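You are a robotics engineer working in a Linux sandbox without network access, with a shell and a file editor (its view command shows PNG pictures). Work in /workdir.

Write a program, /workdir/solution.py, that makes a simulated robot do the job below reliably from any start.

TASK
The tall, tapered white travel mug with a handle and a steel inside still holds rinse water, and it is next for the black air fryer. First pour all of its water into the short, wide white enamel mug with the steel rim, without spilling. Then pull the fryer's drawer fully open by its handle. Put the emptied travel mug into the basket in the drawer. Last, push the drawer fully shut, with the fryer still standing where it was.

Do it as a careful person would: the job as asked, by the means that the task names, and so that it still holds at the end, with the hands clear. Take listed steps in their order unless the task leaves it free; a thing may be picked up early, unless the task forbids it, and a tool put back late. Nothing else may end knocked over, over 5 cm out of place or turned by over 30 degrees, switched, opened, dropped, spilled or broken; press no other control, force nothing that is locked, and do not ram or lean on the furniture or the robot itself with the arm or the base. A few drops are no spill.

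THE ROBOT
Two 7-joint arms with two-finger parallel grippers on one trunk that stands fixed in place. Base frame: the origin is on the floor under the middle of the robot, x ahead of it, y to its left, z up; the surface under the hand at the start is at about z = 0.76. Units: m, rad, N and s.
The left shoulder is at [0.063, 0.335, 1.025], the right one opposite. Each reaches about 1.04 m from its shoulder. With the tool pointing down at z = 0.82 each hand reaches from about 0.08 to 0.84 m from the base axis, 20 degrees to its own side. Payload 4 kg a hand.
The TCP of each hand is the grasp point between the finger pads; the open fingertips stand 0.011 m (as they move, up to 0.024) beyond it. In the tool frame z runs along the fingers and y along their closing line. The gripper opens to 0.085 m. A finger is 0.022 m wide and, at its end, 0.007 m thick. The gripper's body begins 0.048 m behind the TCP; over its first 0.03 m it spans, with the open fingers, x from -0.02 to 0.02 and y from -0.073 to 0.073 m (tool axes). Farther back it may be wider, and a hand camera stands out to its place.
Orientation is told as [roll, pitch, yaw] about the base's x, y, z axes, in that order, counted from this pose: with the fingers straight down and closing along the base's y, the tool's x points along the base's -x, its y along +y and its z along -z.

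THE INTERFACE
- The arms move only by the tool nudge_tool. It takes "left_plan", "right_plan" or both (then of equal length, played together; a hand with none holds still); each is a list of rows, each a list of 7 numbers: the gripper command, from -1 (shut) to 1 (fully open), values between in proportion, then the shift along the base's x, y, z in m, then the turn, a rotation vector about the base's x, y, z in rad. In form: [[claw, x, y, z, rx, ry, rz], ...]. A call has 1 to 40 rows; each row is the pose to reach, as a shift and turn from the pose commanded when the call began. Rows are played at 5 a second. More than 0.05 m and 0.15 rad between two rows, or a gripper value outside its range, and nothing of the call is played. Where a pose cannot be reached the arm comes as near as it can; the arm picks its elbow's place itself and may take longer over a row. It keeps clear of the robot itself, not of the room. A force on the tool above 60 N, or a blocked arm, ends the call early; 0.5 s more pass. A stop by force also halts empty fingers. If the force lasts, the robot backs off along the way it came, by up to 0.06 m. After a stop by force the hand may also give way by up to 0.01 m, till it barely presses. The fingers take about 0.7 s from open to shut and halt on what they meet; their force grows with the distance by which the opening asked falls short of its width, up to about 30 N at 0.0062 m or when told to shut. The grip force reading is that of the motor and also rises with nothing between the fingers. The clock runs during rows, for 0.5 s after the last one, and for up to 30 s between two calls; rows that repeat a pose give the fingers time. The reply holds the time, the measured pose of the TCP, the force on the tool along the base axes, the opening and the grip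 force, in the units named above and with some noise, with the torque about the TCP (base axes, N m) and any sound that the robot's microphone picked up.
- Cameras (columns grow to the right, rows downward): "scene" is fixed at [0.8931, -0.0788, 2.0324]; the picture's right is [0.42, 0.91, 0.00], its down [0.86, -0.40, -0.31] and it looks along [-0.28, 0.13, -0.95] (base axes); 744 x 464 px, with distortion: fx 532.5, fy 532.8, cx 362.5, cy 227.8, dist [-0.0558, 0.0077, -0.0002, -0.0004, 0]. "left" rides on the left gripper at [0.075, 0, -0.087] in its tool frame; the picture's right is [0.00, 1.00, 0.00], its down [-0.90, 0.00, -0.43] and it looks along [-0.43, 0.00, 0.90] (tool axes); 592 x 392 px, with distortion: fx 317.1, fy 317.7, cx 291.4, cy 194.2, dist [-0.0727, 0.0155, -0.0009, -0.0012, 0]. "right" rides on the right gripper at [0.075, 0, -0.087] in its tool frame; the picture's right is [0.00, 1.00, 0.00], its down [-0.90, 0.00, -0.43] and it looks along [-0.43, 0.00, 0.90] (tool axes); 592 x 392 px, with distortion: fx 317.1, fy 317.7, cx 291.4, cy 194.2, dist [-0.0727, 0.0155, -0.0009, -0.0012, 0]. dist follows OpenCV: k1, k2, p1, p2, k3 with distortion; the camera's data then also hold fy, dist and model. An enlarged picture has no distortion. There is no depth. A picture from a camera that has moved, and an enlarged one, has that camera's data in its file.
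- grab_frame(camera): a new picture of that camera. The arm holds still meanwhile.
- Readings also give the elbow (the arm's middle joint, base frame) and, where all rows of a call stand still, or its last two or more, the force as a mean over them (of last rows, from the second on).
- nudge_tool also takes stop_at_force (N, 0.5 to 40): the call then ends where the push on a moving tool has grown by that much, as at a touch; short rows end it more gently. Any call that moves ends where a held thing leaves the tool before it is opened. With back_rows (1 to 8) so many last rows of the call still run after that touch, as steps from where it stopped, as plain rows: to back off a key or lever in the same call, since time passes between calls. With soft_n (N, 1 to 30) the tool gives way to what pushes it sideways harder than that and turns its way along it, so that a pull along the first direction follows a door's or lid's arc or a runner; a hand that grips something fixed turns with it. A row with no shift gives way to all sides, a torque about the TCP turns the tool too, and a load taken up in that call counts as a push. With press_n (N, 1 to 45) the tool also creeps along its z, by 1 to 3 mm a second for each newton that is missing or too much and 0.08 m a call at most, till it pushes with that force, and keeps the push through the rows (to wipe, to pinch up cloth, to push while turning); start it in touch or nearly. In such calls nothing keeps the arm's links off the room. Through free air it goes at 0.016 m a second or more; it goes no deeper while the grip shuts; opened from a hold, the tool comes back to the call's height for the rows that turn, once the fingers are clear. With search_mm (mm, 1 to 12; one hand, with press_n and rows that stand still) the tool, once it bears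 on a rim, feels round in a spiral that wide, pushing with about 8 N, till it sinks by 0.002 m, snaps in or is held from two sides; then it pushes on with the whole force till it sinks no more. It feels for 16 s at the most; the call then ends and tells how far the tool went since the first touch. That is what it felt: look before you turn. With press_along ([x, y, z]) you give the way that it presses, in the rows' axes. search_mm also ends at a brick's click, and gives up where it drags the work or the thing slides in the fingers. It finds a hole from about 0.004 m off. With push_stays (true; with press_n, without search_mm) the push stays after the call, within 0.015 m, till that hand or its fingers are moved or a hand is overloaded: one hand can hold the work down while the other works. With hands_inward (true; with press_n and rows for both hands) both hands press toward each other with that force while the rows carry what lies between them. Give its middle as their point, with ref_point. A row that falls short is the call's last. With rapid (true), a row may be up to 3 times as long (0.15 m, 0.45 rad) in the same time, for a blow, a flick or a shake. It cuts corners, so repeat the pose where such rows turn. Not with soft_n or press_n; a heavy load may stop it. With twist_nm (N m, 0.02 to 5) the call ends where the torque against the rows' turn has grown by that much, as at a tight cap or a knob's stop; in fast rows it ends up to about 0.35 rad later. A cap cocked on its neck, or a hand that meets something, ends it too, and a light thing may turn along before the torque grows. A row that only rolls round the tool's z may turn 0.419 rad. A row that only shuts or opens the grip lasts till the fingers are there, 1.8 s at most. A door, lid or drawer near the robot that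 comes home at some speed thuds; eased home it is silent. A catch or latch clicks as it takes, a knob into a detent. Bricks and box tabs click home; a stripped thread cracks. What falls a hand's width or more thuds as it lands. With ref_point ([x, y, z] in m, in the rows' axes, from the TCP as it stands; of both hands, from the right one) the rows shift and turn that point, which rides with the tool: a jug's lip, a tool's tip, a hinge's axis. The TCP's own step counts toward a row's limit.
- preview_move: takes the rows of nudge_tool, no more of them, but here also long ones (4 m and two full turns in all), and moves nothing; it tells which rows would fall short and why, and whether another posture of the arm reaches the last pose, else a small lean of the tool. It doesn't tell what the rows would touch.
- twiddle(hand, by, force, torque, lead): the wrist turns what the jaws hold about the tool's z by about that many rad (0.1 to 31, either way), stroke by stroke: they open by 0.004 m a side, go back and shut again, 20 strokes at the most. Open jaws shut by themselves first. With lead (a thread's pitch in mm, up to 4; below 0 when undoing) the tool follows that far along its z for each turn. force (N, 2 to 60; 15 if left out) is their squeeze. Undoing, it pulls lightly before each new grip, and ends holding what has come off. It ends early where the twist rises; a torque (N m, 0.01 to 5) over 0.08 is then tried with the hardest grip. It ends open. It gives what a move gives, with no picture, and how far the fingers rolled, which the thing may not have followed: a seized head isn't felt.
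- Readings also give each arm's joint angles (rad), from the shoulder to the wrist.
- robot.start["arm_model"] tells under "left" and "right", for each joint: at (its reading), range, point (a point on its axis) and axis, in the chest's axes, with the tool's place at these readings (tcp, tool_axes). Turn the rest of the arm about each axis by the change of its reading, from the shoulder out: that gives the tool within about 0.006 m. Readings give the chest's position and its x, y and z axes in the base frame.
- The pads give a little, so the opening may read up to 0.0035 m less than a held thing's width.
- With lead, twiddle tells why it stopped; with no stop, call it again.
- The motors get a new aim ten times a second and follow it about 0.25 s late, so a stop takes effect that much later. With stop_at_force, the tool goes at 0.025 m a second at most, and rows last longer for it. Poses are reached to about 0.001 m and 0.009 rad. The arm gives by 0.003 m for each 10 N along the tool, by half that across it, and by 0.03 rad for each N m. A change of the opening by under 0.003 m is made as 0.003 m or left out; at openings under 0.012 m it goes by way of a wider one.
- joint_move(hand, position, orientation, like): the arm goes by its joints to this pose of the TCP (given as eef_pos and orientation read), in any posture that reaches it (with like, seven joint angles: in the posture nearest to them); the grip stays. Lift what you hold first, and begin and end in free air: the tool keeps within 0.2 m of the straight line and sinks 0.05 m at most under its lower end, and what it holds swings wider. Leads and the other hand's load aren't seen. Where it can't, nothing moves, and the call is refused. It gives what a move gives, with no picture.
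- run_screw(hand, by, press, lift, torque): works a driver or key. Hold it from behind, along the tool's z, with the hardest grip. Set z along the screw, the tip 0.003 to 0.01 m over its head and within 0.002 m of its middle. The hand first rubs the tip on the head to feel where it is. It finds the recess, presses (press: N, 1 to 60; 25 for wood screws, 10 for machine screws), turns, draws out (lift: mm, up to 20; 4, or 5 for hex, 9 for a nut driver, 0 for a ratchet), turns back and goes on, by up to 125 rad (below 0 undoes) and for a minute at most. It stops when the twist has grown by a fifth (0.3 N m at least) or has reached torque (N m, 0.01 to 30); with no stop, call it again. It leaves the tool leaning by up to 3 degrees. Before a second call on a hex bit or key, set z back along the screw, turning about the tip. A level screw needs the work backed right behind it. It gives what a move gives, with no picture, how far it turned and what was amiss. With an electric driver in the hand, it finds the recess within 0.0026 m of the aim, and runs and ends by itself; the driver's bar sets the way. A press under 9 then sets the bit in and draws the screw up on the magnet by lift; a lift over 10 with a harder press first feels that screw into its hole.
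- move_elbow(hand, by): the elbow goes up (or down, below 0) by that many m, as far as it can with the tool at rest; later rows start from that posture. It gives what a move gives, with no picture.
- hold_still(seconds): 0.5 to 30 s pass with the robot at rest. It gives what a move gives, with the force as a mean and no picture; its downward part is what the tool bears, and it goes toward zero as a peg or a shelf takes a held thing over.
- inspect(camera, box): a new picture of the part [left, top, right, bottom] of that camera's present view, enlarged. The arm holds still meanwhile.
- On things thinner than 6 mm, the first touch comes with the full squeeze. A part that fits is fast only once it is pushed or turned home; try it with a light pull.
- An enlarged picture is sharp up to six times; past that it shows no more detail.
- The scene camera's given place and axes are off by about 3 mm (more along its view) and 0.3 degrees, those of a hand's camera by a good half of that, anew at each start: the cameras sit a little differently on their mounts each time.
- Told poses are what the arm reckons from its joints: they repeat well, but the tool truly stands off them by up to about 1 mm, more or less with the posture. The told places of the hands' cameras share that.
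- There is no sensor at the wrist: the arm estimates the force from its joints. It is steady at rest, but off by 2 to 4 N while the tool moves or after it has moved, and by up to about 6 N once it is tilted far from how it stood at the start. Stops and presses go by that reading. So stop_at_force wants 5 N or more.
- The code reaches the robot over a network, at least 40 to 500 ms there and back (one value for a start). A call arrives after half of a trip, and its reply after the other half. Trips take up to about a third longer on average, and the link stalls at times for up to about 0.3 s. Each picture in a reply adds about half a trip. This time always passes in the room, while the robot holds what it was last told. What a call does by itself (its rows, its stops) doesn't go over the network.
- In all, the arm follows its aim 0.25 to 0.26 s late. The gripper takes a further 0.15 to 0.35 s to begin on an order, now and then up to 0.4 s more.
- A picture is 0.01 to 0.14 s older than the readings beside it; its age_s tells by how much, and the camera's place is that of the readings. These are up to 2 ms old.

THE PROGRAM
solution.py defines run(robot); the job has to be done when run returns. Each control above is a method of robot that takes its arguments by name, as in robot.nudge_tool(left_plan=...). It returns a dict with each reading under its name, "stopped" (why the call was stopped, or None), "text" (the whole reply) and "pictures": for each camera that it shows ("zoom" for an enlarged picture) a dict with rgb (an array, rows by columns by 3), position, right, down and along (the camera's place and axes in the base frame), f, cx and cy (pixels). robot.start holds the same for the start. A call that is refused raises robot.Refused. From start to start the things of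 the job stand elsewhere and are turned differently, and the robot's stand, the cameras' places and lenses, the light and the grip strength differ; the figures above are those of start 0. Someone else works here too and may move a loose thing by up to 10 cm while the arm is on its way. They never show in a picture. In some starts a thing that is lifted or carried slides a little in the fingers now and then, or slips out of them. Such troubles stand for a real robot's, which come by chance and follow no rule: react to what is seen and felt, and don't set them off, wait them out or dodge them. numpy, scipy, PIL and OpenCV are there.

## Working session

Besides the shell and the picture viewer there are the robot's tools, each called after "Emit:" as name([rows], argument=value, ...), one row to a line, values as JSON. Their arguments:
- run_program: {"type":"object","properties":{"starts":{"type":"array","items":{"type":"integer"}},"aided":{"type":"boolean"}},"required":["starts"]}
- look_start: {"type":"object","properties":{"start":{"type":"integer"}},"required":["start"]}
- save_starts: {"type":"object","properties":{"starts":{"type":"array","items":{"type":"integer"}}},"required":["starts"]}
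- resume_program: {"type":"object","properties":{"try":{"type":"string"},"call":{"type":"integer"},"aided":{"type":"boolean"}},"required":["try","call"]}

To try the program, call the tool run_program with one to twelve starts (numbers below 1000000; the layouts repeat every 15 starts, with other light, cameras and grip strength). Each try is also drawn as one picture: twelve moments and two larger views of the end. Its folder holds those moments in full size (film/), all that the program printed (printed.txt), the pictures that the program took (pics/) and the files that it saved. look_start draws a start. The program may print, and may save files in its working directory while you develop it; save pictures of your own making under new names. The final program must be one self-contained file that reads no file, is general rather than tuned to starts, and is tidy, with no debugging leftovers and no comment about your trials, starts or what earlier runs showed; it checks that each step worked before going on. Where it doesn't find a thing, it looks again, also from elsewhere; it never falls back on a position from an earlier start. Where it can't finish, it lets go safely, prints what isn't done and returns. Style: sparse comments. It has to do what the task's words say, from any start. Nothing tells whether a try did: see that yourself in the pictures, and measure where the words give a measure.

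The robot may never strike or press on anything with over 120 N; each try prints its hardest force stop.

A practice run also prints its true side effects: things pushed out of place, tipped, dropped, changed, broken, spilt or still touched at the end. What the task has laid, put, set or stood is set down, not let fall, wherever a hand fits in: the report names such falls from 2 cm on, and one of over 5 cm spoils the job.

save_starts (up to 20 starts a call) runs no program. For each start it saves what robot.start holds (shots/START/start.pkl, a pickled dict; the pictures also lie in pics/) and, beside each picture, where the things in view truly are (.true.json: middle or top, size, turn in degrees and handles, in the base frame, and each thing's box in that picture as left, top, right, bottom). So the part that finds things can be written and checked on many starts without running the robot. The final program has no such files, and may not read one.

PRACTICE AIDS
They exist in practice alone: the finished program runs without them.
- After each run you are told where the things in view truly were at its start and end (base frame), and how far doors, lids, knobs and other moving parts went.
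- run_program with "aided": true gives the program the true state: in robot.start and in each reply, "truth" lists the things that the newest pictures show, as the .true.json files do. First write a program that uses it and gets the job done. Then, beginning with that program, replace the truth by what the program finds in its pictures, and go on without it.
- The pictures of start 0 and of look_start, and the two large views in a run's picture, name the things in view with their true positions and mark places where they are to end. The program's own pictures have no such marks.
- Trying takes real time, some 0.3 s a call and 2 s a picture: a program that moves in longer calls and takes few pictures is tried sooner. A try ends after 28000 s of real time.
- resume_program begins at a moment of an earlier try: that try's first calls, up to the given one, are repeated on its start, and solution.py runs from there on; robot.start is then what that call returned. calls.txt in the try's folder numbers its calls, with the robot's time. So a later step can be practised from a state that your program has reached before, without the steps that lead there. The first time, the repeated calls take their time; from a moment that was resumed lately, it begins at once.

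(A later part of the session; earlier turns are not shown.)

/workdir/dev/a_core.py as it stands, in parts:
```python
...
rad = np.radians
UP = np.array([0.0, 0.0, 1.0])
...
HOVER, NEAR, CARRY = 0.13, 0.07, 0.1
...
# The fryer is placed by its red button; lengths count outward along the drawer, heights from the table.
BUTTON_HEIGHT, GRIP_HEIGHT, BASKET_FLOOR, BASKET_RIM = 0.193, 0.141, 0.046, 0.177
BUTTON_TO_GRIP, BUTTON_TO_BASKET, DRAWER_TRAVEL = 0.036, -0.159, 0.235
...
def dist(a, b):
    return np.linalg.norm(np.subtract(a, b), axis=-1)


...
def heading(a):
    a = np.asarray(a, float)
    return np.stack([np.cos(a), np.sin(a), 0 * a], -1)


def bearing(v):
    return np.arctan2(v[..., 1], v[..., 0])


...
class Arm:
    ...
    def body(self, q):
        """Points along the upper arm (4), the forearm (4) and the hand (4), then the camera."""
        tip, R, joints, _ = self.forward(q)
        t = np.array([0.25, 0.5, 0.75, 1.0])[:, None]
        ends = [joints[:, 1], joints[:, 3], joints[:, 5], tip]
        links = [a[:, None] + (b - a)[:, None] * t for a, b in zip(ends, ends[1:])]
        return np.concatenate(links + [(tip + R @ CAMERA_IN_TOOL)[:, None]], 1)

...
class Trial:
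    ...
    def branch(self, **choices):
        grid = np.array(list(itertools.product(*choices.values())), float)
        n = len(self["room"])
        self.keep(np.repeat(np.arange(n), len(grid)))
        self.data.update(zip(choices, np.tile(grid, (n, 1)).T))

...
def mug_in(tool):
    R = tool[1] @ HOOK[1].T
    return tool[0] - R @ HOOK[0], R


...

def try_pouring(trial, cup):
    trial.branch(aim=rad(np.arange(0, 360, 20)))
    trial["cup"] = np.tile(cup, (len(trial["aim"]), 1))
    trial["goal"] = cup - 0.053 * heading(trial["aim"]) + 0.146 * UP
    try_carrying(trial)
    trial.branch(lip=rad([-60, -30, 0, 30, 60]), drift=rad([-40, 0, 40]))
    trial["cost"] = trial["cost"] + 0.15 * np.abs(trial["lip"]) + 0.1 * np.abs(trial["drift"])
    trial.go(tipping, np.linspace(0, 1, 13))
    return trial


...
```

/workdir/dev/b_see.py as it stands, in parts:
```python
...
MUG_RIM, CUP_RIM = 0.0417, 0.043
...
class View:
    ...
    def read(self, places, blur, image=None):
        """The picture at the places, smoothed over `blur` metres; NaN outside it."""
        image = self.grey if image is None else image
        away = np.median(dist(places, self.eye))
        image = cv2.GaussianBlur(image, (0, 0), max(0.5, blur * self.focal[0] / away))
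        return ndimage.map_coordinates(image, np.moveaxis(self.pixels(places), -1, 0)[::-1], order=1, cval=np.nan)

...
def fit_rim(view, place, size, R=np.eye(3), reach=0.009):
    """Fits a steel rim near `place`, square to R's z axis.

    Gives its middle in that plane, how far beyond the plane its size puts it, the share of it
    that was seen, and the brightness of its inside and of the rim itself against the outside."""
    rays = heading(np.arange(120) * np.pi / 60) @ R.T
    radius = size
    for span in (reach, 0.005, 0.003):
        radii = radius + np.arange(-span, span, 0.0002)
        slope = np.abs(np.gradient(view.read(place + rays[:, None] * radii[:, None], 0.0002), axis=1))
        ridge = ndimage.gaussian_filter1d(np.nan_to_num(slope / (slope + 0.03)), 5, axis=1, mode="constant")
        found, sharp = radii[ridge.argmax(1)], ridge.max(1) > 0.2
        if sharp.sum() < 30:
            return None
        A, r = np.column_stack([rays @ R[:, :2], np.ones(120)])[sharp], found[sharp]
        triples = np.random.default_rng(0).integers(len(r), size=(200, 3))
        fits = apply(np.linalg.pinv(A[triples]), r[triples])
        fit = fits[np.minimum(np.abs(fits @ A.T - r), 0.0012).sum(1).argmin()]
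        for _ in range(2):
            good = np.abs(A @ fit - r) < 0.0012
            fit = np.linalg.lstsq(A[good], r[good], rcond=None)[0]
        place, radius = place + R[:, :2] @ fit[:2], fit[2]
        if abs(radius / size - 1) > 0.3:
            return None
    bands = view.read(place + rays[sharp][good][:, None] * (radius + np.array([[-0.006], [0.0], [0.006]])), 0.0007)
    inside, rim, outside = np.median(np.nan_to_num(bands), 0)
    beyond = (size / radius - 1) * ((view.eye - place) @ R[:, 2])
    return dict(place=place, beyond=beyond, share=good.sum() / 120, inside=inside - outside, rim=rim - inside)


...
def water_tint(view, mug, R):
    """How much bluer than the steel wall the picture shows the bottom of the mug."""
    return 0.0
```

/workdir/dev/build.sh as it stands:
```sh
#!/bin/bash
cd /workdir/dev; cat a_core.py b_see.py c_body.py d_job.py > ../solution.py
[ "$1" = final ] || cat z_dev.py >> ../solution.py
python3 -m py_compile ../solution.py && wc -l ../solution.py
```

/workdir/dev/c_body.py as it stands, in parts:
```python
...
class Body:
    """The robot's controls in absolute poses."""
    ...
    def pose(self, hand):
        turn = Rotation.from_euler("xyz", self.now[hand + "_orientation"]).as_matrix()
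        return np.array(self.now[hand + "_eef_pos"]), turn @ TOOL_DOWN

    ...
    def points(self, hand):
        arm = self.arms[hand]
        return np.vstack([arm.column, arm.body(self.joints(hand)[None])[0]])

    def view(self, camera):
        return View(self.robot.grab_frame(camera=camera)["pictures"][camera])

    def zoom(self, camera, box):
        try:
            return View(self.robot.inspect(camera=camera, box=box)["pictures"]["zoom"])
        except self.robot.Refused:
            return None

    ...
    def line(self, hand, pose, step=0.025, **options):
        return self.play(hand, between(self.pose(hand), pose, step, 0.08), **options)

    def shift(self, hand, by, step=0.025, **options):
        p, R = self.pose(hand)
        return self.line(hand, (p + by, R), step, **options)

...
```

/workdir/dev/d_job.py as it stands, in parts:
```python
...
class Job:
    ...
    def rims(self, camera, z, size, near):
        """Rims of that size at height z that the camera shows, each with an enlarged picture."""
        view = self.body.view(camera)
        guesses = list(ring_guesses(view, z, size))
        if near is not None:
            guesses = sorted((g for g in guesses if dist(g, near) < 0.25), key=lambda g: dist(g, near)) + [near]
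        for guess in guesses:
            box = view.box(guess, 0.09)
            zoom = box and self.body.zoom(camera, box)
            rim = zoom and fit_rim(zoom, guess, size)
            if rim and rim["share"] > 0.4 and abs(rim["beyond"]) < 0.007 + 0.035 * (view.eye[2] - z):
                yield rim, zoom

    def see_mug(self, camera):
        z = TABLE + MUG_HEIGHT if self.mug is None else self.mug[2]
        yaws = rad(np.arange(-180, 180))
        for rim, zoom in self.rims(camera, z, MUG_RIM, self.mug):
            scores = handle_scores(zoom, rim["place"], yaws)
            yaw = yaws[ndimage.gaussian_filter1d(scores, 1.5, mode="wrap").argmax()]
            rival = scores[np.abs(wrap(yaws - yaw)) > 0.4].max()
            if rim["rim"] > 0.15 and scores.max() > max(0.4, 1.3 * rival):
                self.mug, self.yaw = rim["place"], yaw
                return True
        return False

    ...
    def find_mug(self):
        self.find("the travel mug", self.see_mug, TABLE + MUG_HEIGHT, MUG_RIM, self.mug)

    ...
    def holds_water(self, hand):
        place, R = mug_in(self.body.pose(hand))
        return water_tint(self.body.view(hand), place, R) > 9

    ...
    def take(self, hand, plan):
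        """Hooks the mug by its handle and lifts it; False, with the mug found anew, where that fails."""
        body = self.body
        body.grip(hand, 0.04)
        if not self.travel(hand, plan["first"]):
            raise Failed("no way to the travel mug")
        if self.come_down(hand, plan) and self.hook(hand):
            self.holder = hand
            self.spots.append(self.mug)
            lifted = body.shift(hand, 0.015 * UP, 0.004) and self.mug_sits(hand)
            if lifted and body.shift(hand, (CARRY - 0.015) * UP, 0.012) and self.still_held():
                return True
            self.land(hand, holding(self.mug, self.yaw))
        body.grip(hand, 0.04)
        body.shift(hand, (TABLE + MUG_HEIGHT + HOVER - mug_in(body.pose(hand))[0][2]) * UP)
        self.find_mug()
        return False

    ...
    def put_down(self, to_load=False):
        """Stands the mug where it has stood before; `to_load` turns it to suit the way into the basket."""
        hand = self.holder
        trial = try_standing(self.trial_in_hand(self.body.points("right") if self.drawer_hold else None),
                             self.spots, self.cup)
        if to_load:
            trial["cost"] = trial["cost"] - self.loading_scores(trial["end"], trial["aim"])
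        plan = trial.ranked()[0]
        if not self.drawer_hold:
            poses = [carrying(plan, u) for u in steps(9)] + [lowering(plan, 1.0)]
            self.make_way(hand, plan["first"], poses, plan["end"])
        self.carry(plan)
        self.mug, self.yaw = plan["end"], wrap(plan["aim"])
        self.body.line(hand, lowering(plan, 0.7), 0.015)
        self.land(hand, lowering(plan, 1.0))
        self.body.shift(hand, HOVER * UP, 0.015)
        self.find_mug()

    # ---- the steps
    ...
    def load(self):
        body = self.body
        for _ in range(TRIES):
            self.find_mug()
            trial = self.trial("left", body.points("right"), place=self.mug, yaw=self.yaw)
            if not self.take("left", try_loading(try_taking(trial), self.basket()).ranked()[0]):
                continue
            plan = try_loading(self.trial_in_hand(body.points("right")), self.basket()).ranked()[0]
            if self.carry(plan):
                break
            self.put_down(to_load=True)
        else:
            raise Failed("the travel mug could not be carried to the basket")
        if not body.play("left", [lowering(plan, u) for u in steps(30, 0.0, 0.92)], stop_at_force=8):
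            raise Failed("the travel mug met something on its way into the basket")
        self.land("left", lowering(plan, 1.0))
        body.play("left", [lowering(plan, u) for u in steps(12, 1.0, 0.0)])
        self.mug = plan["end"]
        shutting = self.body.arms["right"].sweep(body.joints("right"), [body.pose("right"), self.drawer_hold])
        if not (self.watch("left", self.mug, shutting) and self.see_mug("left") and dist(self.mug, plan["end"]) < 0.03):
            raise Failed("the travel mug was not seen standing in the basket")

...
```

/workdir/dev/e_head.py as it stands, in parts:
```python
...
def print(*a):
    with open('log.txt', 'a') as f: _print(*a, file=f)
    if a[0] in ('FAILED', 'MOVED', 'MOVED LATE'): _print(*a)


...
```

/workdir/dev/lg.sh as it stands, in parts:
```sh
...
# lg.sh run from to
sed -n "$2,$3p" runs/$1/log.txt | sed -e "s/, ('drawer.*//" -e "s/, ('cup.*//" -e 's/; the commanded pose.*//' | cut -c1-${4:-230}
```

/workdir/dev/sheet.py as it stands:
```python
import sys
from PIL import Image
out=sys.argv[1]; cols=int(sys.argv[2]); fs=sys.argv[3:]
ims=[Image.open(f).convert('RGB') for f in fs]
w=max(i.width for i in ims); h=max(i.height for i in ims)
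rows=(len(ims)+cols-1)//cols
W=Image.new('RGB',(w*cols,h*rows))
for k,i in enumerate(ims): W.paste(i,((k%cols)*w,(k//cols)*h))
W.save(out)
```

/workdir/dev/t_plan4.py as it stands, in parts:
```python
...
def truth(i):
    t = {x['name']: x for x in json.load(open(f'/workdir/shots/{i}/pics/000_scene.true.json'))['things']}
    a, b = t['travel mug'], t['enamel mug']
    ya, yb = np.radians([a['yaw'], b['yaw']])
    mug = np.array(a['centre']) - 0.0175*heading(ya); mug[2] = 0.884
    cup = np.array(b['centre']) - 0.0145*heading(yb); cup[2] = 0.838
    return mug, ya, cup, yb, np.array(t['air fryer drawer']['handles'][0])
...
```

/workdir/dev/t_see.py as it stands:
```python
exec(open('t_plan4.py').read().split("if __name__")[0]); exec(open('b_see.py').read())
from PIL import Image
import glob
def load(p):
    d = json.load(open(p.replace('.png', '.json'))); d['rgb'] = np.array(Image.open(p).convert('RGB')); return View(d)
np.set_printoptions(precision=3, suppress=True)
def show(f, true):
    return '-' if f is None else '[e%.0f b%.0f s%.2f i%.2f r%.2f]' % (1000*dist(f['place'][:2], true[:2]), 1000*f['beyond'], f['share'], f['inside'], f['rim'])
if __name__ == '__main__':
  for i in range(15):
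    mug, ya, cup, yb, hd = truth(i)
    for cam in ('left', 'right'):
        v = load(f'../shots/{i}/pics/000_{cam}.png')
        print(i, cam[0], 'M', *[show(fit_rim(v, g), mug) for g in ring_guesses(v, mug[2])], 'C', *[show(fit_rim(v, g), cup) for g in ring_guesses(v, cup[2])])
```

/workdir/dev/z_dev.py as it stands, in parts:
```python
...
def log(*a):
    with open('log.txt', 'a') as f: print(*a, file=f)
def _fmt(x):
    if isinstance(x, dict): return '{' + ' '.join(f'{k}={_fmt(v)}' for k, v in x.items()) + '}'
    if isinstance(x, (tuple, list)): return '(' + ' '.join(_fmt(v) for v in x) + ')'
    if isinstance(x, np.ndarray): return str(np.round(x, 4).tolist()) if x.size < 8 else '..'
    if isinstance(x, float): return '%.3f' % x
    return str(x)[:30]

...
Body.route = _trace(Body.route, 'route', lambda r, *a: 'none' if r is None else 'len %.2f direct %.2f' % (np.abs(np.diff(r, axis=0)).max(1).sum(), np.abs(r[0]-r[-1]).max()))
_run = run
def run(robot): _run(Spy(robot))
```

```bash
cd /workdir; cut -c1-190 runs/016_start0/log.txt | grep -v insp | sed -e 's/; the commanded pose.*//' | tail -175
```

```text
< handle -0.401 0.79/0.20 0.0s
  # 24 41.4 nudge right [0.3318, 0.1888, 0.9163] F [1.9, -0.7, -0.8] w 0.0403  
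  # 25 grab right ((t [0.3852, 0.1684, 0.884] -0.384 0) (e [0.3553, -0.2897, 0.838] 0.157 0))
< fit {place=[0.3846, 0.168, 0.884] beyond=-0.000 share=1.000 inside=-0.6482458 rim=0.5947337} 0.0s
< handle -0.401 0.80/0.20 0.0s
  # 27 46.5 nudge right [0.3318, 0.1901, 0.8468] F [1.5, -0.3, -1.3] w 0.0403  
  # 28 grab right ((t [0.3852, 0.1684, 0.884] -0.384 0) (e [0.3553, -0.2897, 0.838] 0.157 0))
< fit {place=[0.3836, 0.1684, 0.8839] beyond=-0.000 share=0.675 inside=-0.58748484 rim=0.50088406} 0.0s
< come_down True 0.3s
> hook right
  # 29 48.8 nudge right [0.3319, 0.1905, 0.8473] F [1.2, -0.1, -1.3] w 0.0128  
< hook True 0.0s
  # 30 50.4 nudge right [0.3318, 0.1901, 0.8622] F [0.7, 0.6, -2.5] w 0.0128  
  # 31 grab right ((t [0.3841, 0.1682, 0.899] -0.401 0) (e [0.3553, -0.2897, 0.838] 0.157 0))
< fit {place=[0.3831, 0.168, 0.899] beyond=0.000 share=0.675 inside=-0.60932493 rim=0.50114775} 0.0s
  # 32 53.5 nudge right [0.3315, 0.1901, 0.9474] F [1.0, -0.4, -3.1] w 0.0128  
  # 33 grab right ((t [0.3841, 0.1682, 0.984] -0.401 0) (e [0.3553, -0.2897, 0.838] 0.157 0))
< fit {place=[0.3824, 0.1676, 0.9842] beyond=0.001 share=0.667 inside=-0.32595825 rim=0.5859318} 0.0s
< take True 0.4s
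> tip_out
> find the enamel mug
  # 34 grab left ((t [0.3841, 0.1682, 0.984] -0.401 0) (e [0.3553, -0.2897, 0.838] 0.157 0))
< fit {place=[0.3505, -0.2949, 0.838] beyond=-0.001 share=0.908 inside=-0.34200716 rim=-0.19937468} 0.0s
< find None 0.1s
< plan {yaw=-0.402 room=0.800 cost=0.040 aim=280 turns=0.000 tilt=0.000 spin=-57 lip=0 drift=0 score=0.761} 0.0s
> watch left
< plan {room=0.600 cost=1.063 around=240 slant=50 away=0.640 roll=-60 swivel=30 flip=0.000 score=-0.463} 0.0s
< watch True 0.1s
  # 36 61.8 nudge right [0.3327, -0.186, 0.9478] F [0.8, -0.4, -4.0] w 0.0128  
  # 37 grab right ((t [0.343, -0.2422, 0.984] -1.396 0) (e [0.3553, -0.2897, 0.838] 0.157 0))
< fit {place=[0.3422, -0.2416, 0.9849] beyond=0.000 share=0.675 inside=0.5046742 rim=0.57362795} 0.0s
  # 38 grab left ((t [0.343, -0.2422, 0.984] -1.396 0) (e [0.3553, -0.2897, 0.838] 0.157 0))
< fit {place=[0.3489, -0.2965, 0.838] beyond=-0.008 share=0.492 inside=-0.45837116 rim=-0.020720005} 0.0s
  # 40 67.0 nudge right [0.3304, -0.1855, 0.9388] F [0.5, -0.3, -4.4] w 0.0128  
  # 41 grab left ((t [0.336, -0.2172, 0.957] -1.396 38) (e [0.3553, -0.2897, 0.838] 0.157 0))
< fit {place=[0.3488, -0.2961, 0.838] beyond=-0.007 share=0.542 inside=-0.5226946 rim=0.017864704} 0.0s
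  # 43 73.6 nudge right [0.3376, -0.2216, 0.9504] F [-1.0, -1.2, -4.3] w 0.0128  
  # 44 78.4 nudge right [0.3476, -0.2772, 0.965] F [-0.8, 0.4, -2.1] w 0.0128  
  # 45 82.3 hold_ right [0.3476, -0.277, 0.965] F [-0.8, 0.4, -2.2] w 0.0128  
  # 46 87.6 nudge right [0.3314, -0.1854, 0.9466] F [0.4, -1.8, -0.2] w 0.0128  
  # 47 grab right ((t [0.341, -0.2412, 0.983] -1.396 1) (e [0.3553, -0.2897, 0.838] 0.157 0))
< fit {place=[0.341, -0.2415, 0.9832] beyond=0.000 share=0.658 inside=0.5162604 rim=0.5318346} 0.0s
  # 48 grab right ((t [0.341, -0.2412, 0.983] -1.396 1) (e [0.3553, -0.2897, 0.838] 0.157 0))
< tint 0.000 0.0s
< tip_out True 0.6s
> put_down
< plan {room=1.000 cost=0.000 lean=0.960 swivel=0 flip=1.000 score=1.000} 0.0s
< plan {yaw=-1.399 room=1.000 cost=-0.874 spot=0.000 aim=30 turns=0.000 tilt=0.000 spin=110 score=1.874} 0.0s
> watch left
< plan {room=0.600 cost=0.897 around=260 slant=50 away=0.500 roll=-60 swivel=30 flip=0.000 score=-0.297} 0.0s
< route len 0.92 direct 0.92 0.1s
  # 49 91.4 joint left [0.5203, 0.3048, 1.1376] F [2.1, -0.7, -1.2] w 0.0851  
  # 50 93.7 joint left [0.4117, 0.4766, 1.1221] F [1.0, -1.6, 0.4] w 0.0851  
< watch True 0.2s
  # 51 100.0 nudge right [0.3345, 0.1393, 0.9469] F [0.9, -2.3, -2.5] w 0.0128  
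  # 52 grab right ((t [0.3842, 0.1688, 0.984] 0.524 0) (e [0.3553, -0.2897, 0.838] 0.157 0))
< fit {place=[0.3831, 0.1678, 0.9841] beyond=-0.000 share=0.650 inside=-0.18619871 rim=0.5735674} 0.0s
  # 53 102.4 nudge right [0.3346, 0.1399, 0.8772] F [0.1, -1.5, 0.9] w 0.0128  
  # 54 104.3 nudge right [0.3354, 0.1401, 0.8547] F [0.6, -1.5, -3.7] w 0.0128  
  # 55 106.9 nudge right [0.3357, 0.1396, 0.8475] F [-0.2, -1.6, -2.3] w 0.0128 stopped in row 8 (right hand): the force on the tool changed by as much as was asked
  # 56 108.6 nudge right [0.3357, 0.1397, 0.8476] F [-0.4, -2.1, -0.9] w 0.0403  
  # 57 111.3 nudge right [0.3358, 0.1398, 0.9776] F [2.1, -1.0, -0.4] w 0.0403  
> find the travel mug
  # 58 grab left ((t [0.3852, 0.1678, 0.884] 0.524 0) (e [0.3553, -0.2897, 0.838] 0.157 0))
< fit {place=[0.3802, 0.1604, 0.884] beyond=-0.002 share=0.858 inside=-0.72111034 rim=0.58380604} 0.0s
< handle -1.833 0.27/0.25 0.0s
< fit {place=[0.3802, 0.1604, 0.884] beyond=-0.001 share=0.858 inside=-0.7134805 rim=0.578362} 0.0s
< handle 0.559 0.24/0.24 0.0s
  # 61 grab right ((t [0.3852, 0.1678, 0.884] 0.524 0) (e [0.3553, -0.2897, 0.838] 0.157 0))
< fit {place=[0.385, 0.1674, 0.884] beyond=-0.001 share=1.000 inside=-0.49161243 rim=0.47467232} 0.0s
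< handle 0.489 0.65/0.23 0.0s
< find None 0.4s
< put_down None 0.8s
< pour None 2.3s
> open_drawer
< plan {room=1.000 cost=0.000 lean=0.960 swivel=0 flip=1.000 score=1.000} 0.0s
> watch left
< plan {room=0.600 cost=0.448 around=240 slant=50 away=0.380 roll=-60 swivel=30 flip=0.000 score=0.152} 0.0s
< route len 0.42 direct 0.42 0.1s
  # 63 116.4 joint left [0.446, 0.4268, 1.0856] F [0.2, -1.4, -0.5] w 0.0851  
  # 64 118.1 joint left [0.4699, 0.3674, 1.0455] F [0.1, -0.3, -0.5] w 0.0851  
< watch True 0.2s
  # 65 119.8 nudge right [0.3355, 0.1398, 0.9775] F [1.0, -0.2, -2.0] w 0.0704  
< route len 1.99 direct 1.99 0.1s
  # 66 123.8 joint right [0.7317, 0.1399, 1.0263] F [-1.4, -0.5, -1.7] w 0.0704  
  # 67 127.8 joint right [0.7636, 0.0119, 0.9693] F [-1.2, 0.2, 0.3] w 0.0704  
  # 68 grab right ((t [0.3852, 0.1678, 0.884] 0.524 0) (e [0.3553, -0.2897, 0.838] 0.157 0))
< button [0.8197, 0.1307, 0.953] 0.3s
  # 69 130.3 nudge right [0.7846, 0.0538, 0.9364] F [1.6, -0.4, 0.7] w 0.0704  
  # 70 133.8 nudge right [0.8048, 0.098, 0.9002] F [-1.1, -0.7, -1.4] w 0.0704  
  # 71 135.4 nudge right [0.8057, 0.0969, 0.9008] F [0.6, -1.0, -1.5] w 0.0352  
  # 72 142.2 nudge right [0.7982, 0.0796, 0.9008] F [4.0, 1.8, 0.4] w 0.0352  
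  # 73 146.7 nudge right [0.7155, -0.1116, 0.9009] F [5.7, 0.2, 0.2] w 0.0352  
  # 74 151.7 nudge right [0.7119, -0.1182, 0.9007] F [0.5, -0.2, 0.5] w 0.0352 stopped in row 20 (right hand): the force on the tool changed by as much as was asked
< open_drawer None 0.7s
> load
> find the travel mug
  # 75 grab left ((t [0.3852, 0.1678, 0.884] 0.524 0) (e [0.3553, -0.2897, 0.838] 0.157 0))
< fit {place=[0.38, 0.163, 0.884] beyond=0.002 share=0.925 inside=-0.6968379 rim=0.5269036} 0.0s
< handle -1.693 0.18/0.17 0.0s
< fit {place=[0.38, 0.1629, 0.884] beyond=0.002 share=0.950 inside=-0.6978941 rim=0.5181675} 0.0s
< handle -1.955 0.17/0.17 0.0s
  # 78 grab scene ((t [0.3852, 0.1678, 0.884] 0.524 0) (e [0.3553, -0.2897, 0.838] 0.157 0))
> watch left
< plan {room=0.600 cost=0.379 around=220 slant=20 away=0.380 roll=-60 swivel=30 flip=0.000 score=0.221} 0.0s
< route len 0.32 direct 0.32 0.1s
  # 79 155.9 joint left [0.4633, 0.3136, 1.091] F [0.7, 0.4, -1.1] w 0.0851  
  # 80 157.4 joint left [0.4494, 0.255, 1.1321] F [1.8, 0.0, -1.1] w 0.0851  
< watch True 0.2s
  # 81 grab left ((t [0.3852, 0.1678, 0.884] 0.524 0) (e [0.3553, -0.2897, 0.838] 0.157 0))
< fit {place=[0.3808, 0.165, 0.884] beyond=0.002 share=1.000 inside=-0.63304424 rim=0.5127368} 0.0s
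< handle 0.524 0.51/0.16 0.0s
< find None 0.7s
< plan {yaw=0.524 room=1.000 cost=0.049 swivel=0 flip=0.000 aim=-41 turns=0.000 tilt=0.349 spin=-71 score=0.951} 0.0s
> take left
  # 83 160.5 nudge left [0.4497, 0.2557, 1.1316] F [1.8, 0.3, -1.0] w 0.0397  
< route len 2.64 direct 2.64 0.1s
  # 84 162.6 joint left [0.4375, 0.2205, 1.0896] F [1.4, -0.4, 0.6] w 0.0397  
  # 85 164.7 joint left [0.4216, 0.1945, 1.054] F [1.5, 0.3, 0.2] w 0.0397  
  # 86 166.7 joint left [0.403, 0.1759, 1.0277] F [1.8, -0.8, -0.4] w 0.0397  
  # 87 168.7 joint left [0.3868, 0.1632, 1.0071] F [1.6, -0.7, 0.4] w 0.0397  
  # 88 170.8 joint left [0.3708, 0.1551, 0.9932] F [1.4, -1.1, 0.1] w 0.0397  
  # 89 172.8 joint left [0.3576, 0.1484, 0.9848] F [1.0, -0.9, -0.1] w 0.0397  
  # 90 174.9 joint left [0.3442, 0.1424, 0.9795] F [2.3, -1.9, -0.3] w 0.0397  
  # 91 176.9 joint left [0.3316, 0.1364, 0.9772] F [1.6, -1.1, 0.0] w 0.0397  
> come_down left
  # 92 grab left ((t [0.3852, 0.1678, 0.884] 0.524 0) (e [0.3553, -0.2897, 0.838] 0.157 0))
< fit {place=[0.3831, 0.1639, 0.884] beyond=-0.000 share=0.992 inside=-0.50762796 rim=0.4818282} 0.0s
< handle 0.524 0.78/0.21 0.0s
  # 94 181.6 nudge left [0.3333, 0.1355, 0.9166] F [0.9, -2.1, 0.8] w 0.0397  
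  # 95 grab left ((t [0.3852, 0.1678, 0.884] 0.524 0) (e [0.3553, -0.2897, 0.838] 0.157 0))
< fit {place=[0.3831, 0.164, 0.884] beyond=0.000 share=0.933 inside=-0.70814323 rim=0.64125013} 0.0s
< handle 0.524 0.80/0.21 0.0s
  # 97 186.6 nudge left [0.3341, 0.1356, 0.8474] F [0.8, -1.2, -0.3] w 0.0397  
  # 98 grab left ((t [0.3852, 0.1678, 0.884] 0.524 0) (e [0.3553, -0.2897, 0.838] 0.157 0))
< fit {place=[0.383, 0.1637, 0.8843] beyond=0.000 share=0.658 inside=-0.67712593 rim=0.51370096} 0.0s
< come_down True 0.3s
> hook left
  # 99 188.9 nudge left [0.3341, 0.1355, 0.8474] F [0.9, -1.3, 0.0] w 0.0157  
  # 100 190.4 nudge left [0.3341, 0.1356, 0.8475] F [0.9, -1.1, -0.1] w 0.0294  
  # 101 191.5 nudge left [0.336, 0.137, 0.8473] F [1.9, -1.4, 0.3] w 0.0294  
  # 102 193.2 nudge left [0.3359, 0.1371, 0.8473] F [2.6, -0.9, 0.6] w 0.0128  
< hook True 0.0s
  # 103 194.9 nudge left [0.3366, 0.1365, 0.8624] F [2.1, -1.1, -3.7] w 0.0128  
  # 104 grab left ((t [0.3862, 0.1658, 0.899] 0.524 0) (e [0.3553, -0.2897, 0.838] 0.157 0))
< fit {place=[0.3835, 0.1614, 0.8992] beyond=0.000 share=0.650 inside=-0.6726489 rim=0.46983004} 0.0s
  # 105 197.9 nudge left [0.3361, 0.1363, 0.9476] F [1.3, -2.0, -2.5] w 0.0128  
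  # 106 grab left ((t [0.3852, 0.1658, 0.984] 0.524 1) (e [0.3553, -0.2897, 0.838] 0.157 0))
< fit {place=[0.3826, 0.1605, 0.9847] beyond=0.000 share=0.692 inside=-0.27084684 rim=0.55564976} 0.0s
< take True 0.5s
< plan {yaw=0.525 room=1.000 cost=0.049 aim=-41 turns=0.000 tilt=0.349 spin=-71 score=0.951} 0.0s
  # 107 205.3 nudge left [0.7522, 0.0937, 1.0379] F [0.3, 0.7, -2.7] w 0.0128  
  # 108 grab left ((t [0.8002, 0.0535, 1.089] -0.716 20) (e [0.3553, -0.2897, 0.838] 0.157 0))
< fit {place=[0.7805, 0.0674, 1.0916] beyond=0.000 share=0.675 inside=0.91644716 rim=0.29165697} 0.0s
  # 109 212.8 nudge left [0.7559, 0.0896, 0.905] F [0.5, -1.6, -0.5] w 0.0128  
  # 110 213.9 nudge left [0.7565, 0.0897, 0.9014] F [1.1, -1.5, -1.7] w 0.0128  
  # 111 216.4 nudge left [0.7565, 0.0896, 0.8954] F [0.3, -0.6, -0.6] w 0.0128 stopped in row 8 (left hand): the force on the tool changed by as much as was asked
  # 112 218.1 nudge left [0.7565, 0.0895, 0.8954] F [0.3, -0.6, 0.3] w 0.0403  
  # 113 221.5 nudge left [0.7517, 0.0932, 1.0377] F [0.4, -0.8, -0.1] w 0.0403  
> watch left
< plan {room=0.600 cost=0.339 around=280 slant=20 away=0.380 roll=-60 swivel=0 flip=0.000 score=0.261} 0.0s
< route len 0.45 direct 0.45 0.1s
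  # 114 223.4 joint left [0.7572, 0.1281, 1.1024] F [-0.5, 0.1, -1.4] w 0.0403  
  # 115 225.1 joint left [0.7547, 0.1528, 1.178] F [-0.4, -0.7, -1.5] w 0.0403  
< watch True 0.2s
  # 116 grab left ((t [0.8004, 0.0528, 0.932] -0.698 0) (e [0.3553, -0.2897, 0.838] 0.157 0))
< fit {place=[0.7972, 0.0486, 0.93] beyond=-0.017 share=1.000 inside=1.1523721 rim=0.012561798} 0.0s
< handle -0.716 0.91/0.02 0.0s
< fit {place=[0.7972, 0.0486, 0.93] beyond=-0.017 share=1.000 inside=1.1669469 rim=-0.033021927} 0.0s
< handle -0.716 0.91/0.01 0.0s
< load FAILED the travel mug was not seen standing in the basket
> let_go
  # 119 228.6 nudge right [0.7118, -0.1183, 0.8991] F [-1.7, -0.9, -0.5] w 0.0701  
  # 120 230.5 nudge right [0.6712, -0.213, 0.9624] F [2.5, -1.9, -4.6] w 0.0701  
< let_go None 0.0s
```

```bash
cd /workdir; ls runs/016_start0/pics | grep png | tr '\n' ' '; P=runs/016_start0/pics; python3 dev/sheet.py /tmp/a.png 4 $P/031_right.png $P/037_right.png $P/048_right.png $P/106_left.png $P/039_zoom.png $P/042_zoom.png $P/108_left.png $P/117_zoom.png
```

```text
000_left.png 000_right.png 000_scene.png 001_scene.png 002_left.png 003_zoom.png 004_left.png 005_zoom.png 006_zoom.png 007_zoom.png 008_right.png 009_zoom.png 011_zoom.png 028_right.png 029_zoom.png 031_right.png 033_zoom.png 035_right.png 039_right.png 042_right.png 043_left.png 044_zoom.png 047_right.png 048_left.png 049_zoom.png 052_left.png 053_zoom.png 061_right.png 062_right.png 068_right.png 075_left.png 076_zoom.png 077_zoom.png 079_right.png 080_zoom.png 088_right.png 097_left.png 098_zoom.png 099_zoom.png 100_scene.png 103_left.png 104_zoom.png 116_left.png 117_zoom.png 119_left.png 121_zoom.png 123_left.png 130_left.png 132_left.png 135_left.png 144_left.png 145_zoom.png 146_zoom.png Traceback (most recent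 call last):
  File "/workdir/dev/sheet.py", line 4, in <module>
    ims=[Image.open(f).convert('RGB') for f in fs]
         ~~~~~~~~~~^^^
    fp = builtins.open(filename, "rb")
FileNotFoundError: [Errno 2] No such file or directory: 'runs/016_start0/pics/037_right.png'
```

View /tmp/a.png

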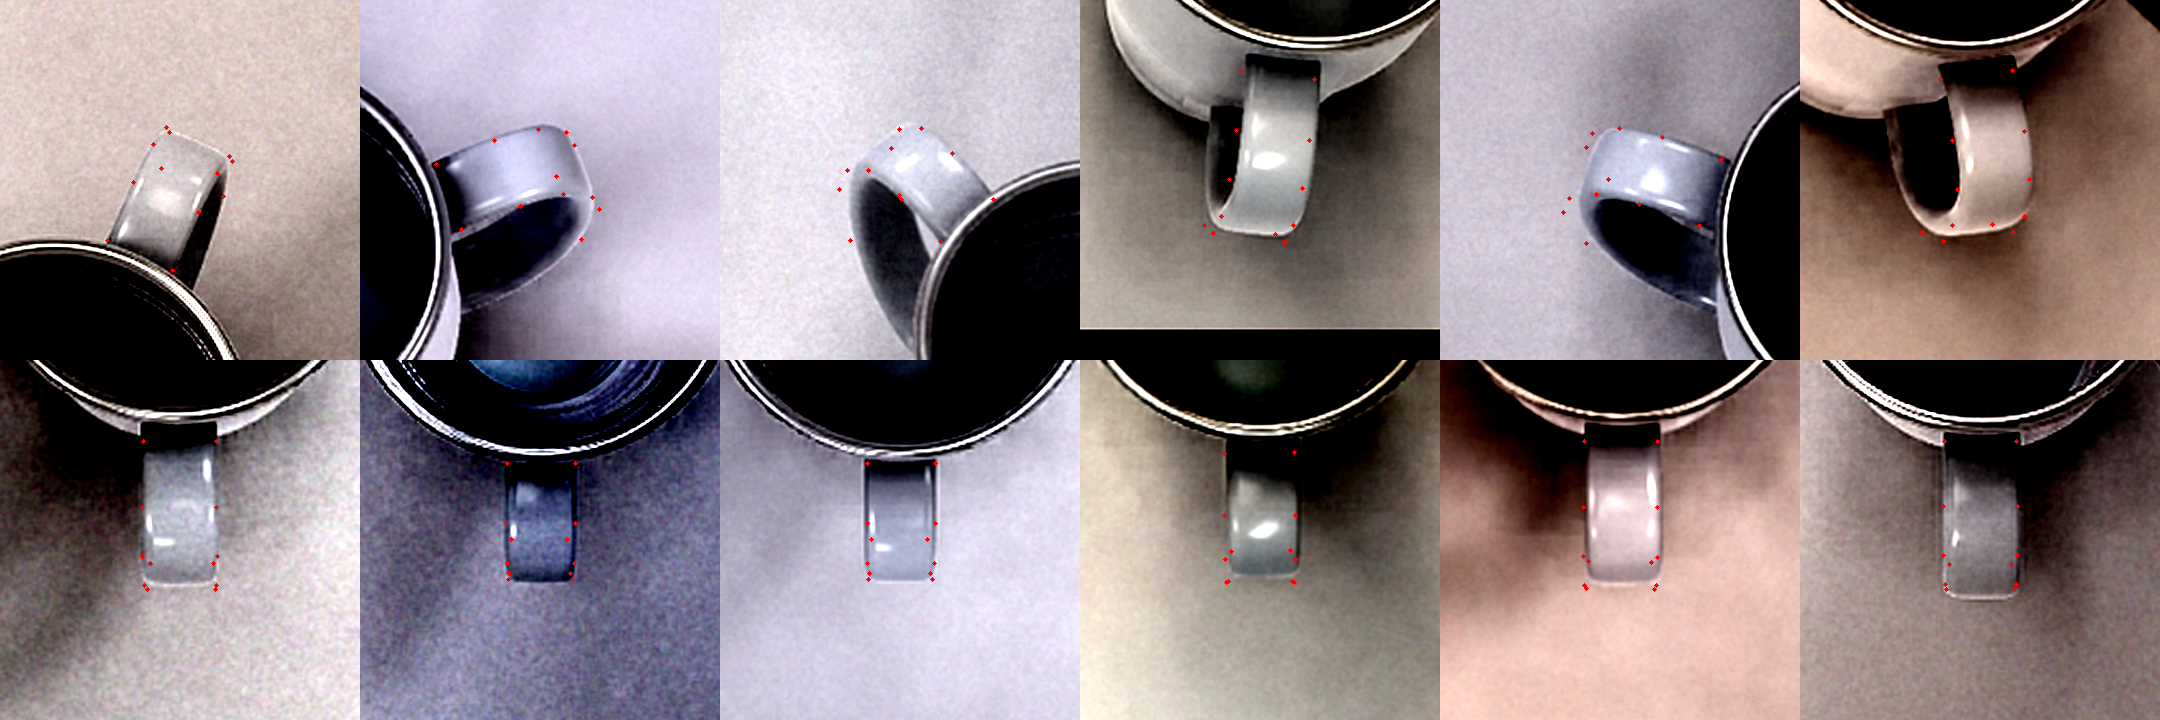

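```bash
cd /workdir; P=runs/016_start0/pics; python3 dev/sheet.py /tmp/a.png 4 $P/039_right.png $P/047_right.png $P/062_right.png $P/132_left.png $P/049_zoom.png $P/053_zoom.png $P/135_left.png $P/145_zoom.png; head -62 runs/016_start0/log.txt | cut -c1-150 | grep -v insp
```

```text
> survey
> find the fryer
  # 1 grab scene ((t [0.3852, 0.1684, 0.884] -0.384 0) (e [0.3553, -0.2897, 0.838] 0.157 0))
< button [0.8186, 0.1352, 0.953] 0.3s
< axis -114.3 0.76 0.0s
< find None 0.4s
> find the travel mug
  # 2 grab left ((t [0.3852, 0.1684, 0.884] -0.384 0) (e [0.3553, -0.2897, 0.838] 0.157 0))
< fit {place=[0.3845, 0.1684, 0.884] beyond=0.001 share=0.950 inside=-0.6325884 rim=0.51366997} 0.0s
< handle -0.384 0.77/0.14 0.0s
< find None 0.1s
> find the enamel mug
  # 4 grab left ((t [0.3852, 0.1684, 0.884] -0.384 0) (e [0.3553, -0.2897, 0.838] 0.157 0))
< fit {place=[0.3979, 0.1698, 0.838] beyond=-0.035 share=0.908 inside=-0.67106247 rim=0.5766368} 0.0s
< fit {place=[0.3446, -0.2295, 0.838] beyond=0.093 share=0.692 inside=0.060049057 rim=-0.4584012} 0.0s
< fit {place=[0.6153, -0.3938, 0.838] beyond=-0.028 share=0.483 inside=-0.29540443 rim=0.071436405} 0.0s
  # 8 grab right ((t [0.3852, 0.1684, 0.884] -0.384 0) (e [0.3553, -0.2897, 0.838] 0.157 0))
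< fit {place=[0.3928, 0.1972, 0.838] beyond=-0.035 share=0.783 inside=-0.76831055 rim=0.7193885} 0.0s
< fit {place=[0.3518, -0.2905, 0.838] beyond=0.000 share=0.975 inside=-0.32037926 rim=-0.19545317} 0.0s
< find None 0.3s
< survey None 0.8s
> pour
< plan {yaw=-0.384 room=0.384 cost=0.185 swivel=20 flip=0.000 aim=340 turns=0.000 tilt=0.000 spin=2 lip=30 drift=40 score=0.199} 0.0s
< plan {yaw=-0.384 room=0.800 cost=0.075 swivel=-20 flip=0.000 aim=280 turns=0.000 tilt=0.000 spin=-58 lip=0 drift=0 score=0.725} 0.0s
> watch left
< plan {room=0.600 cost=1.285 around=240 slant=50 away=0.640 roll=-60 swivel=30 flip=0.000 score=-0.685} 0.0s
< route len 1.72 direct 1.72 0.1s
  # 11 10.5 joint left [0.4203, 0.0775, 1.137] F [0.1, -0.3, -0.2] w 0.0851  
  # 12 14.0 joint left [0.5369, 0.082, 1.167] F [-1.6, -1.1, -1.7] w 0.0851  
< watch True 0.2s
> take right
  # 13 15.7 nudge right [0.3613, -0.1047, 1.2209] F [2.2, -0.2, -0.5] w 0.0403  
< route len 4.27 direct 4.27 0.1s
  # 14 18.4 joint right [0.3536, -0.071, 1.1943] F [0.4, -1.7, 0.1] w 0.0403  
  # 15 21.0 joint right [0.3425, -0.039, 1.1666] F [0.7, -0.9, -0.6] w 0.0403  
  # 16 23.5 joint right [0.326, -0.0081, 1.1378] F [1.5, -2.4, 1.4] w 0.0403  
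  # 17 26.1 joint right [0.3057, 0.0213, 1.1098] F [1.1, -1.7, -0.5] w 0.0403  
  # 18 28.7 joint right [0.3194, 0.0616, 1.0775] F [0.7, -0.8, 0.7] w 0.0403  
  # 19 31.3 joint right [0.3291, 0.1042, 1.0448] F [2.0, -1.2, 0.7] w 0.0403  
  # 20 34.0 joint right [0.3332, 0.1466, 1.0105] F [1.7, -0.5, -2.0] w 0.0403  
  # 21 36.6 joint right [0.332, 0.1906, 0.9772] F [0.7, -2.1, 1.6] w 0.0403  
> come_down right
  # 22 grab right ((t [0.3852, 0.1684, 0.884] -0.384 0) (e [0.3553, -0.2897, 0.838] 0.157 0))
< fit {place=[0.385, 0.1681, 0.884] beyond=-0.001 share=1.000 inside=-0.50708103 rim=0.4883113} 0.0s
< handle -0.401 0.79/0.20 0.0s
  # 24 41.4 nudge right [0.3318, 0.1888, 0.9163] F [1.9, -0.7, -0.8] w 0.0403  
  # 25 grab right ((t [0.3852, 0.1684, 0.884] -0.384 0) (e [0.3553, -0.2897, 0.838] 0.157 0))
< fit {place=[0.3846, 0.168, 0.884] beyond=-0.000 share=1.000 inside=-0.6482458 rim=0.5947337} 0.0s
< handle -0.401 0.80/0.20 0.0s
  # 27 46.5 nudge right [0.3318, 0.1901, 0.8468] F [1.5, -0.3, -1.3] w 0.0403  
  # 28 grab right ((t [0.3852, 0.1684, 0.884] -0.384 0) (e [0.3553, -0.2897, 0.838] 0.157 0))
< fit {place=[0.3836, 0.1684, 0.8839] beyond=-0.000 share=0.675 inside=-0.58748484 rim=0.50088406} 0.0s
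< come_down True 0.3s
> hook right
```

View /tmp/a.png

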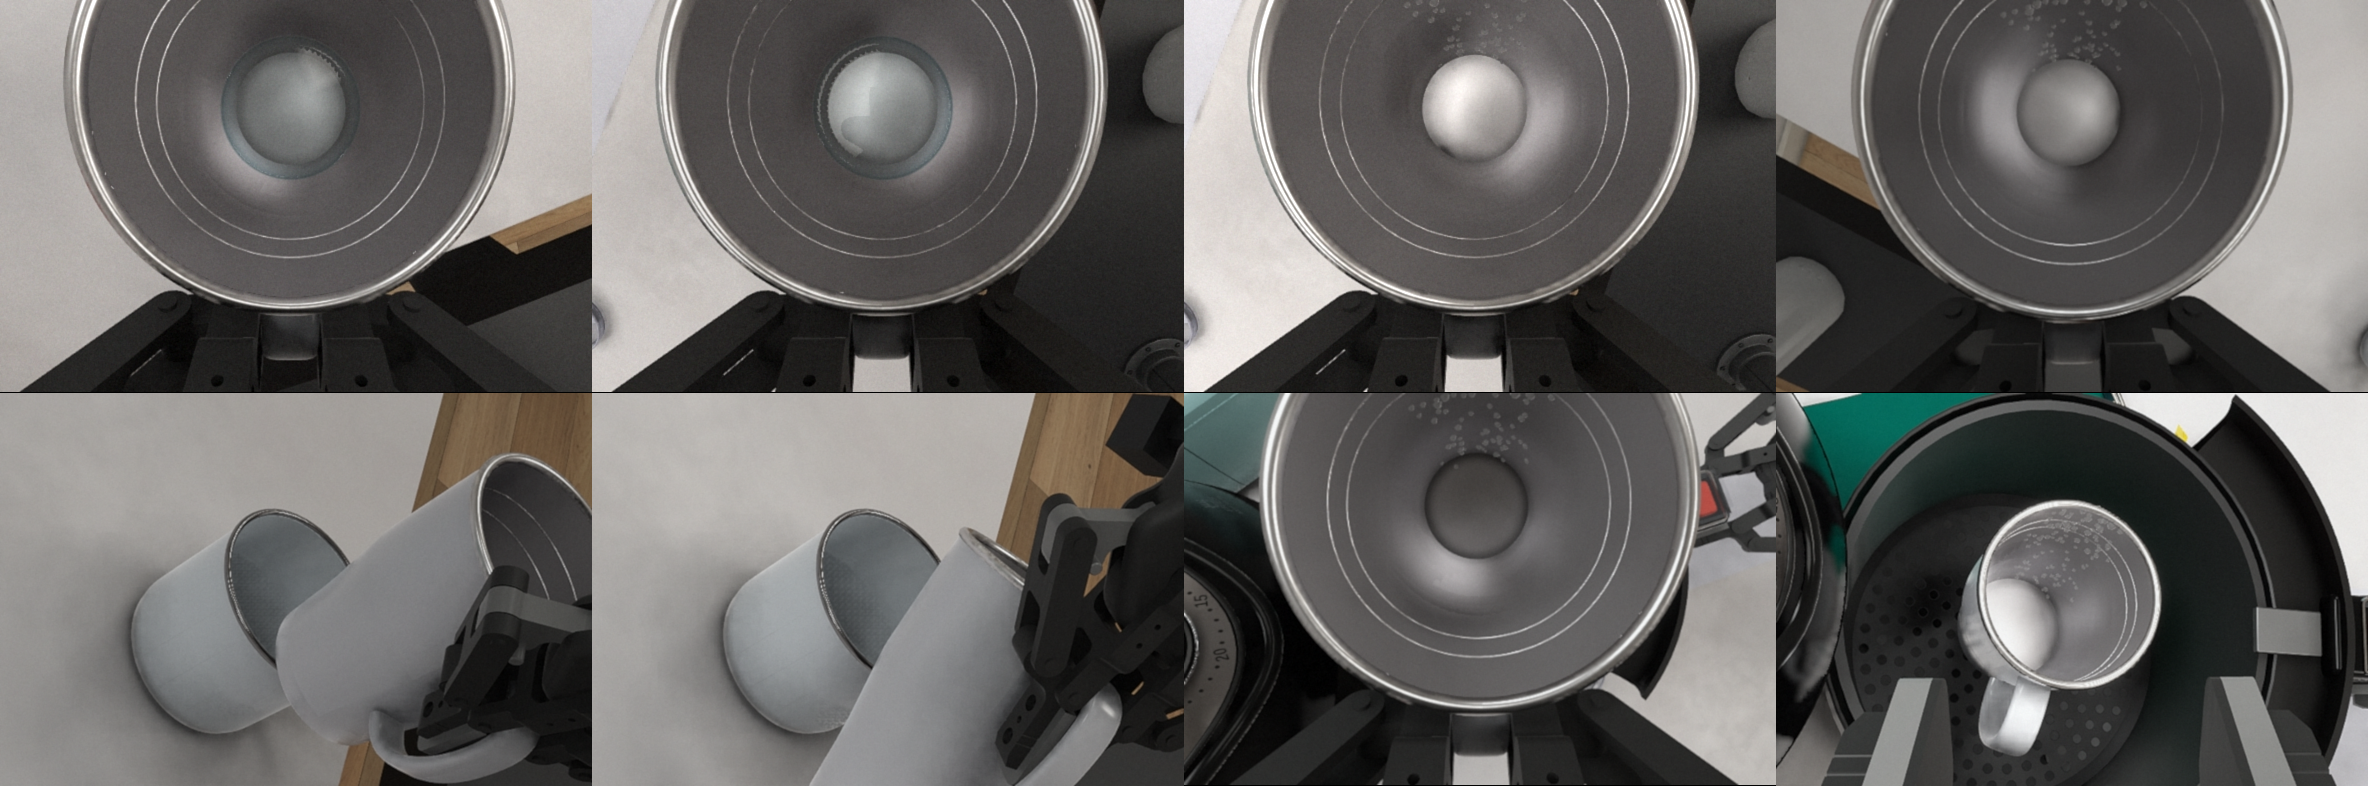

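```bash
cd /workdir/dev; python3 - <<'E'
s=open('b_see.py').read()
s=s.replace("""    bands = view.read(place + rays[sharp][good][:, None] * (radius + np.array([[-0.006], [0.0], [0.006]])), 0.0007)
    inside, rim, outside = np.median(np.nan_to_num(bands), 0)
    beyond = (size / radius - 1) * ((view.eye - place) @ R[:, 2])
    return dict(place=place, beyond=beyond, share=good.sum() / 120, inside=inside - outside, rim=rim - inside)""",
"""    bands = view.read(place + rays[sharp][good][:, None] * (radius - np.array([[0.007], [0.0015], [0.0]])), 0.0007)
    inside, *rim = np.median(np.nan_to_num(bands), 0)
    beyond = (size / radius - 1) * ((view.eye - place) @ R[:, 2])
    return dict(place=place, beyond=beyond, share=good.sum() / 120, shine=max(rim) - inside)""")
s=s.replace("""    that was seen, and the brightness of its inside and of the rim itself against the outside.\"\"\"""","""    that was seen, and how much brighter it is than the wall inside it.\"\"\"""")
s=s.replace("""    that was seen, and the brightness of its inside and of the rim itself against the outside.""","""    that was seen, and how much brighter it is than the wall inside it.""")
s=s.replace('''    """How much bluer than the steel wall the picture shows the bottom of the mug."""
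    return 0.0
''','''    """How much greener the mug's bottom is than its steel wall; water tints it teal."""
    red, green, _ = np.moveaxis(np.log(view.rgb + 15), 2, 0)
    ring = heading(np.arange(60) * np.pi / 30)
    bottom, wall = (np.nanmedian(view.read(mug + (radius * ring - depth * UP) @ R.T, 0.002, green - red))
                    for radius, depth in ((0.02, 0.115), (0.037, 0.045)))
    return bottom - wall
''')
open('b_see.py','w').write(s)

s=open('a_core.py').read()
s=s.replace("0.193, 0.141, 0.046, 0.177","0.193, 0.141, 0.048, 0.177")
s=s.replace("""def try_pouring(trial, cup):
    trial.branch(aim=rad(np.arange(0, 360, 20)))
""","""def try_pouring(trial, cup):
    trial.branch(aim=rad(np.arange(0, 360, 20)))
    other_shoulder = trial.arm.shoulder * [1, -1, 1]
    trial["cost"] = trial["cost"] + 0.3 * np.maximum(0, np.cos(trial["aim"] - bearing(cup - other_shoulder))) ** 2
""")
open('a_core.py','w').write(s)

s=open('d_job.py').read()
s=s.replace("""            if rim and rim["share"] > 0.4 and abs(rim["beyond"]) < 0.007 + 0.035 * (view.eye[2] - z):
                yield rim, zoom""","""            if rim and abs(rim["beyond"]) < 0.008 + 0.04 * (view.eye[2] - z):
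                expected = near is not None and dist(rim["place"], near) < 0.015
                if rim["share"] > (0.3 if expected else 0.7):
                    yield rim, zoom""")
s=s.replace('rim["rim"]','rim["shine"]')
s=s.replace("water_tint(self.body.view(hand), place, R) > 9","water_tint(self.body.view(hand), place, R) > 0.09")
s=s.replace("""            self.find_mug()
            trial = self.trial("left", body.points("right")""","""            trial = self.trial("left", body.points("right")""")
s=s.replace("""        self.body.shift(hand, HOVER * UP, 0.015)
        self.find_mug()""","""        self.body.shift(hand, HOVER * UP, 0.015)
        if not self.see_mug(hand):
            self.find_mug()""")
open('d_job.py','w').write(s)
s=open('z_dev.py').read()
s=s.replace("isinstance(x, float)","isinstance(x, (float, np.floating))")
s=s.replace("_run = run\n","""_sits = Job.mug_sits
def _s(self, hand):
    r = _sits(self, hand)
    if self.holder: water_tint(self.body.last, *mug_in(self.body.pose(hand)))
    return r
Job.mug_sits = _s
_view = Body.view
def _v(self, c): self.last = _view(self, c); return self.last
Body.view = _v
_run = run
""")
open('z_dev.py','w').write(s)
E
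./build.sh; python3 - <<'E'
exec(open('t_see.py').read().split("if __name__ == '__main__':\n  for i")[0])
P='../runs/016_start0/pics/'
print(fit_rim(load(P+'145_zoom.png'),np.array([.797,.049,.932]),MUG_RIM))
for n in ('049','053'): print(fit_rim(load(P+n+'_zoom.png'),np.array([.35,-.295,.838]),CUP_RIM))
for n,p in (('039_right',[.383,.168,.899]),('047_right',[.342,-.2416,.985]),('062_right',[.341,-.2415,.983]),('132_left',[.3826,.1605,.985])): print(n, water_tint(load(P+n+'.png'),np.array(p),np.eye(3)))
for i in range(13):
    mug, ya, cup, yb, hd = truth(i)
    d = f'../runs/012_start{i}' if i else '../runs/011_start0'
    z = sorted(glob.glob(d + '/pics/*zoom.png')); line=[]
    for k, kind in ((0, 'M'), (4, 'M'), (1, 'C'), (3, 'C')):
        if k >= len(z): continue
        Q, r = (mug, MUG_RIM) if kind == 'M' else (cup, CUP_RIM)
        f=fit_rim(load(z[k]),Q,r,reach=.012); line.append(kind+('%.2f'%f['shine'] if f else '-'))
    print(i,*line,end=' | ')
E
```

```text
1043 ../solution.py
{'place': array([0.797, 0.049, 0.932]), 'beyond': np.float64(-0.014755347255499663), 'share': np.float64(1.0), 'shine': np.float32(0.47799206)}
{'place': array([ 0.349, -0.296,  0.838]), 'beyond': np.float64(-0.008118129212850283), 'share': np.float64(0.475), 'shine': np.float32(-0.0071115494)}
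{'place': array([ 0.349, -0.296,  0.838]), 'beyond': np.float64(-0.0067424399563170674), 'share': np.float64(0.5), 'shine': np.float32(0.03096056)}
039_right 0.051586553
047_right 0.055372104
062_right 0.012645045
132_left 0.0059221145
0 M0.41 M0.46 C-0.38 C-0.09 | 1 M0.39 M0.48 C-0.17 C-0.34 | 2 M0.44 M0.47 C-0.25 C-0.29 | 3 M0.35 M0.54 C-0.25 C-0.13 | 4 M0.52 M0.45 C-0.04 C-0.31 | 5 M0.49 M0.49 C-0.21 C-0.16 | 6 M0.53 C-0.02 | 7 M0.45 M0.48 C-0.27 C-0.16 | 8 M0.46 M0.61 C-0.18 C-0.21 | 9 M0.34 M0.37 C0.02 C0.08 | 10 M0.46 M0.49 C-0.15 C-0.18 | 11 M0.49 M0.56 C-0.08 C-0.12 | 12 M0.40 M0.47 C-0.00 C-0.01 | 
```

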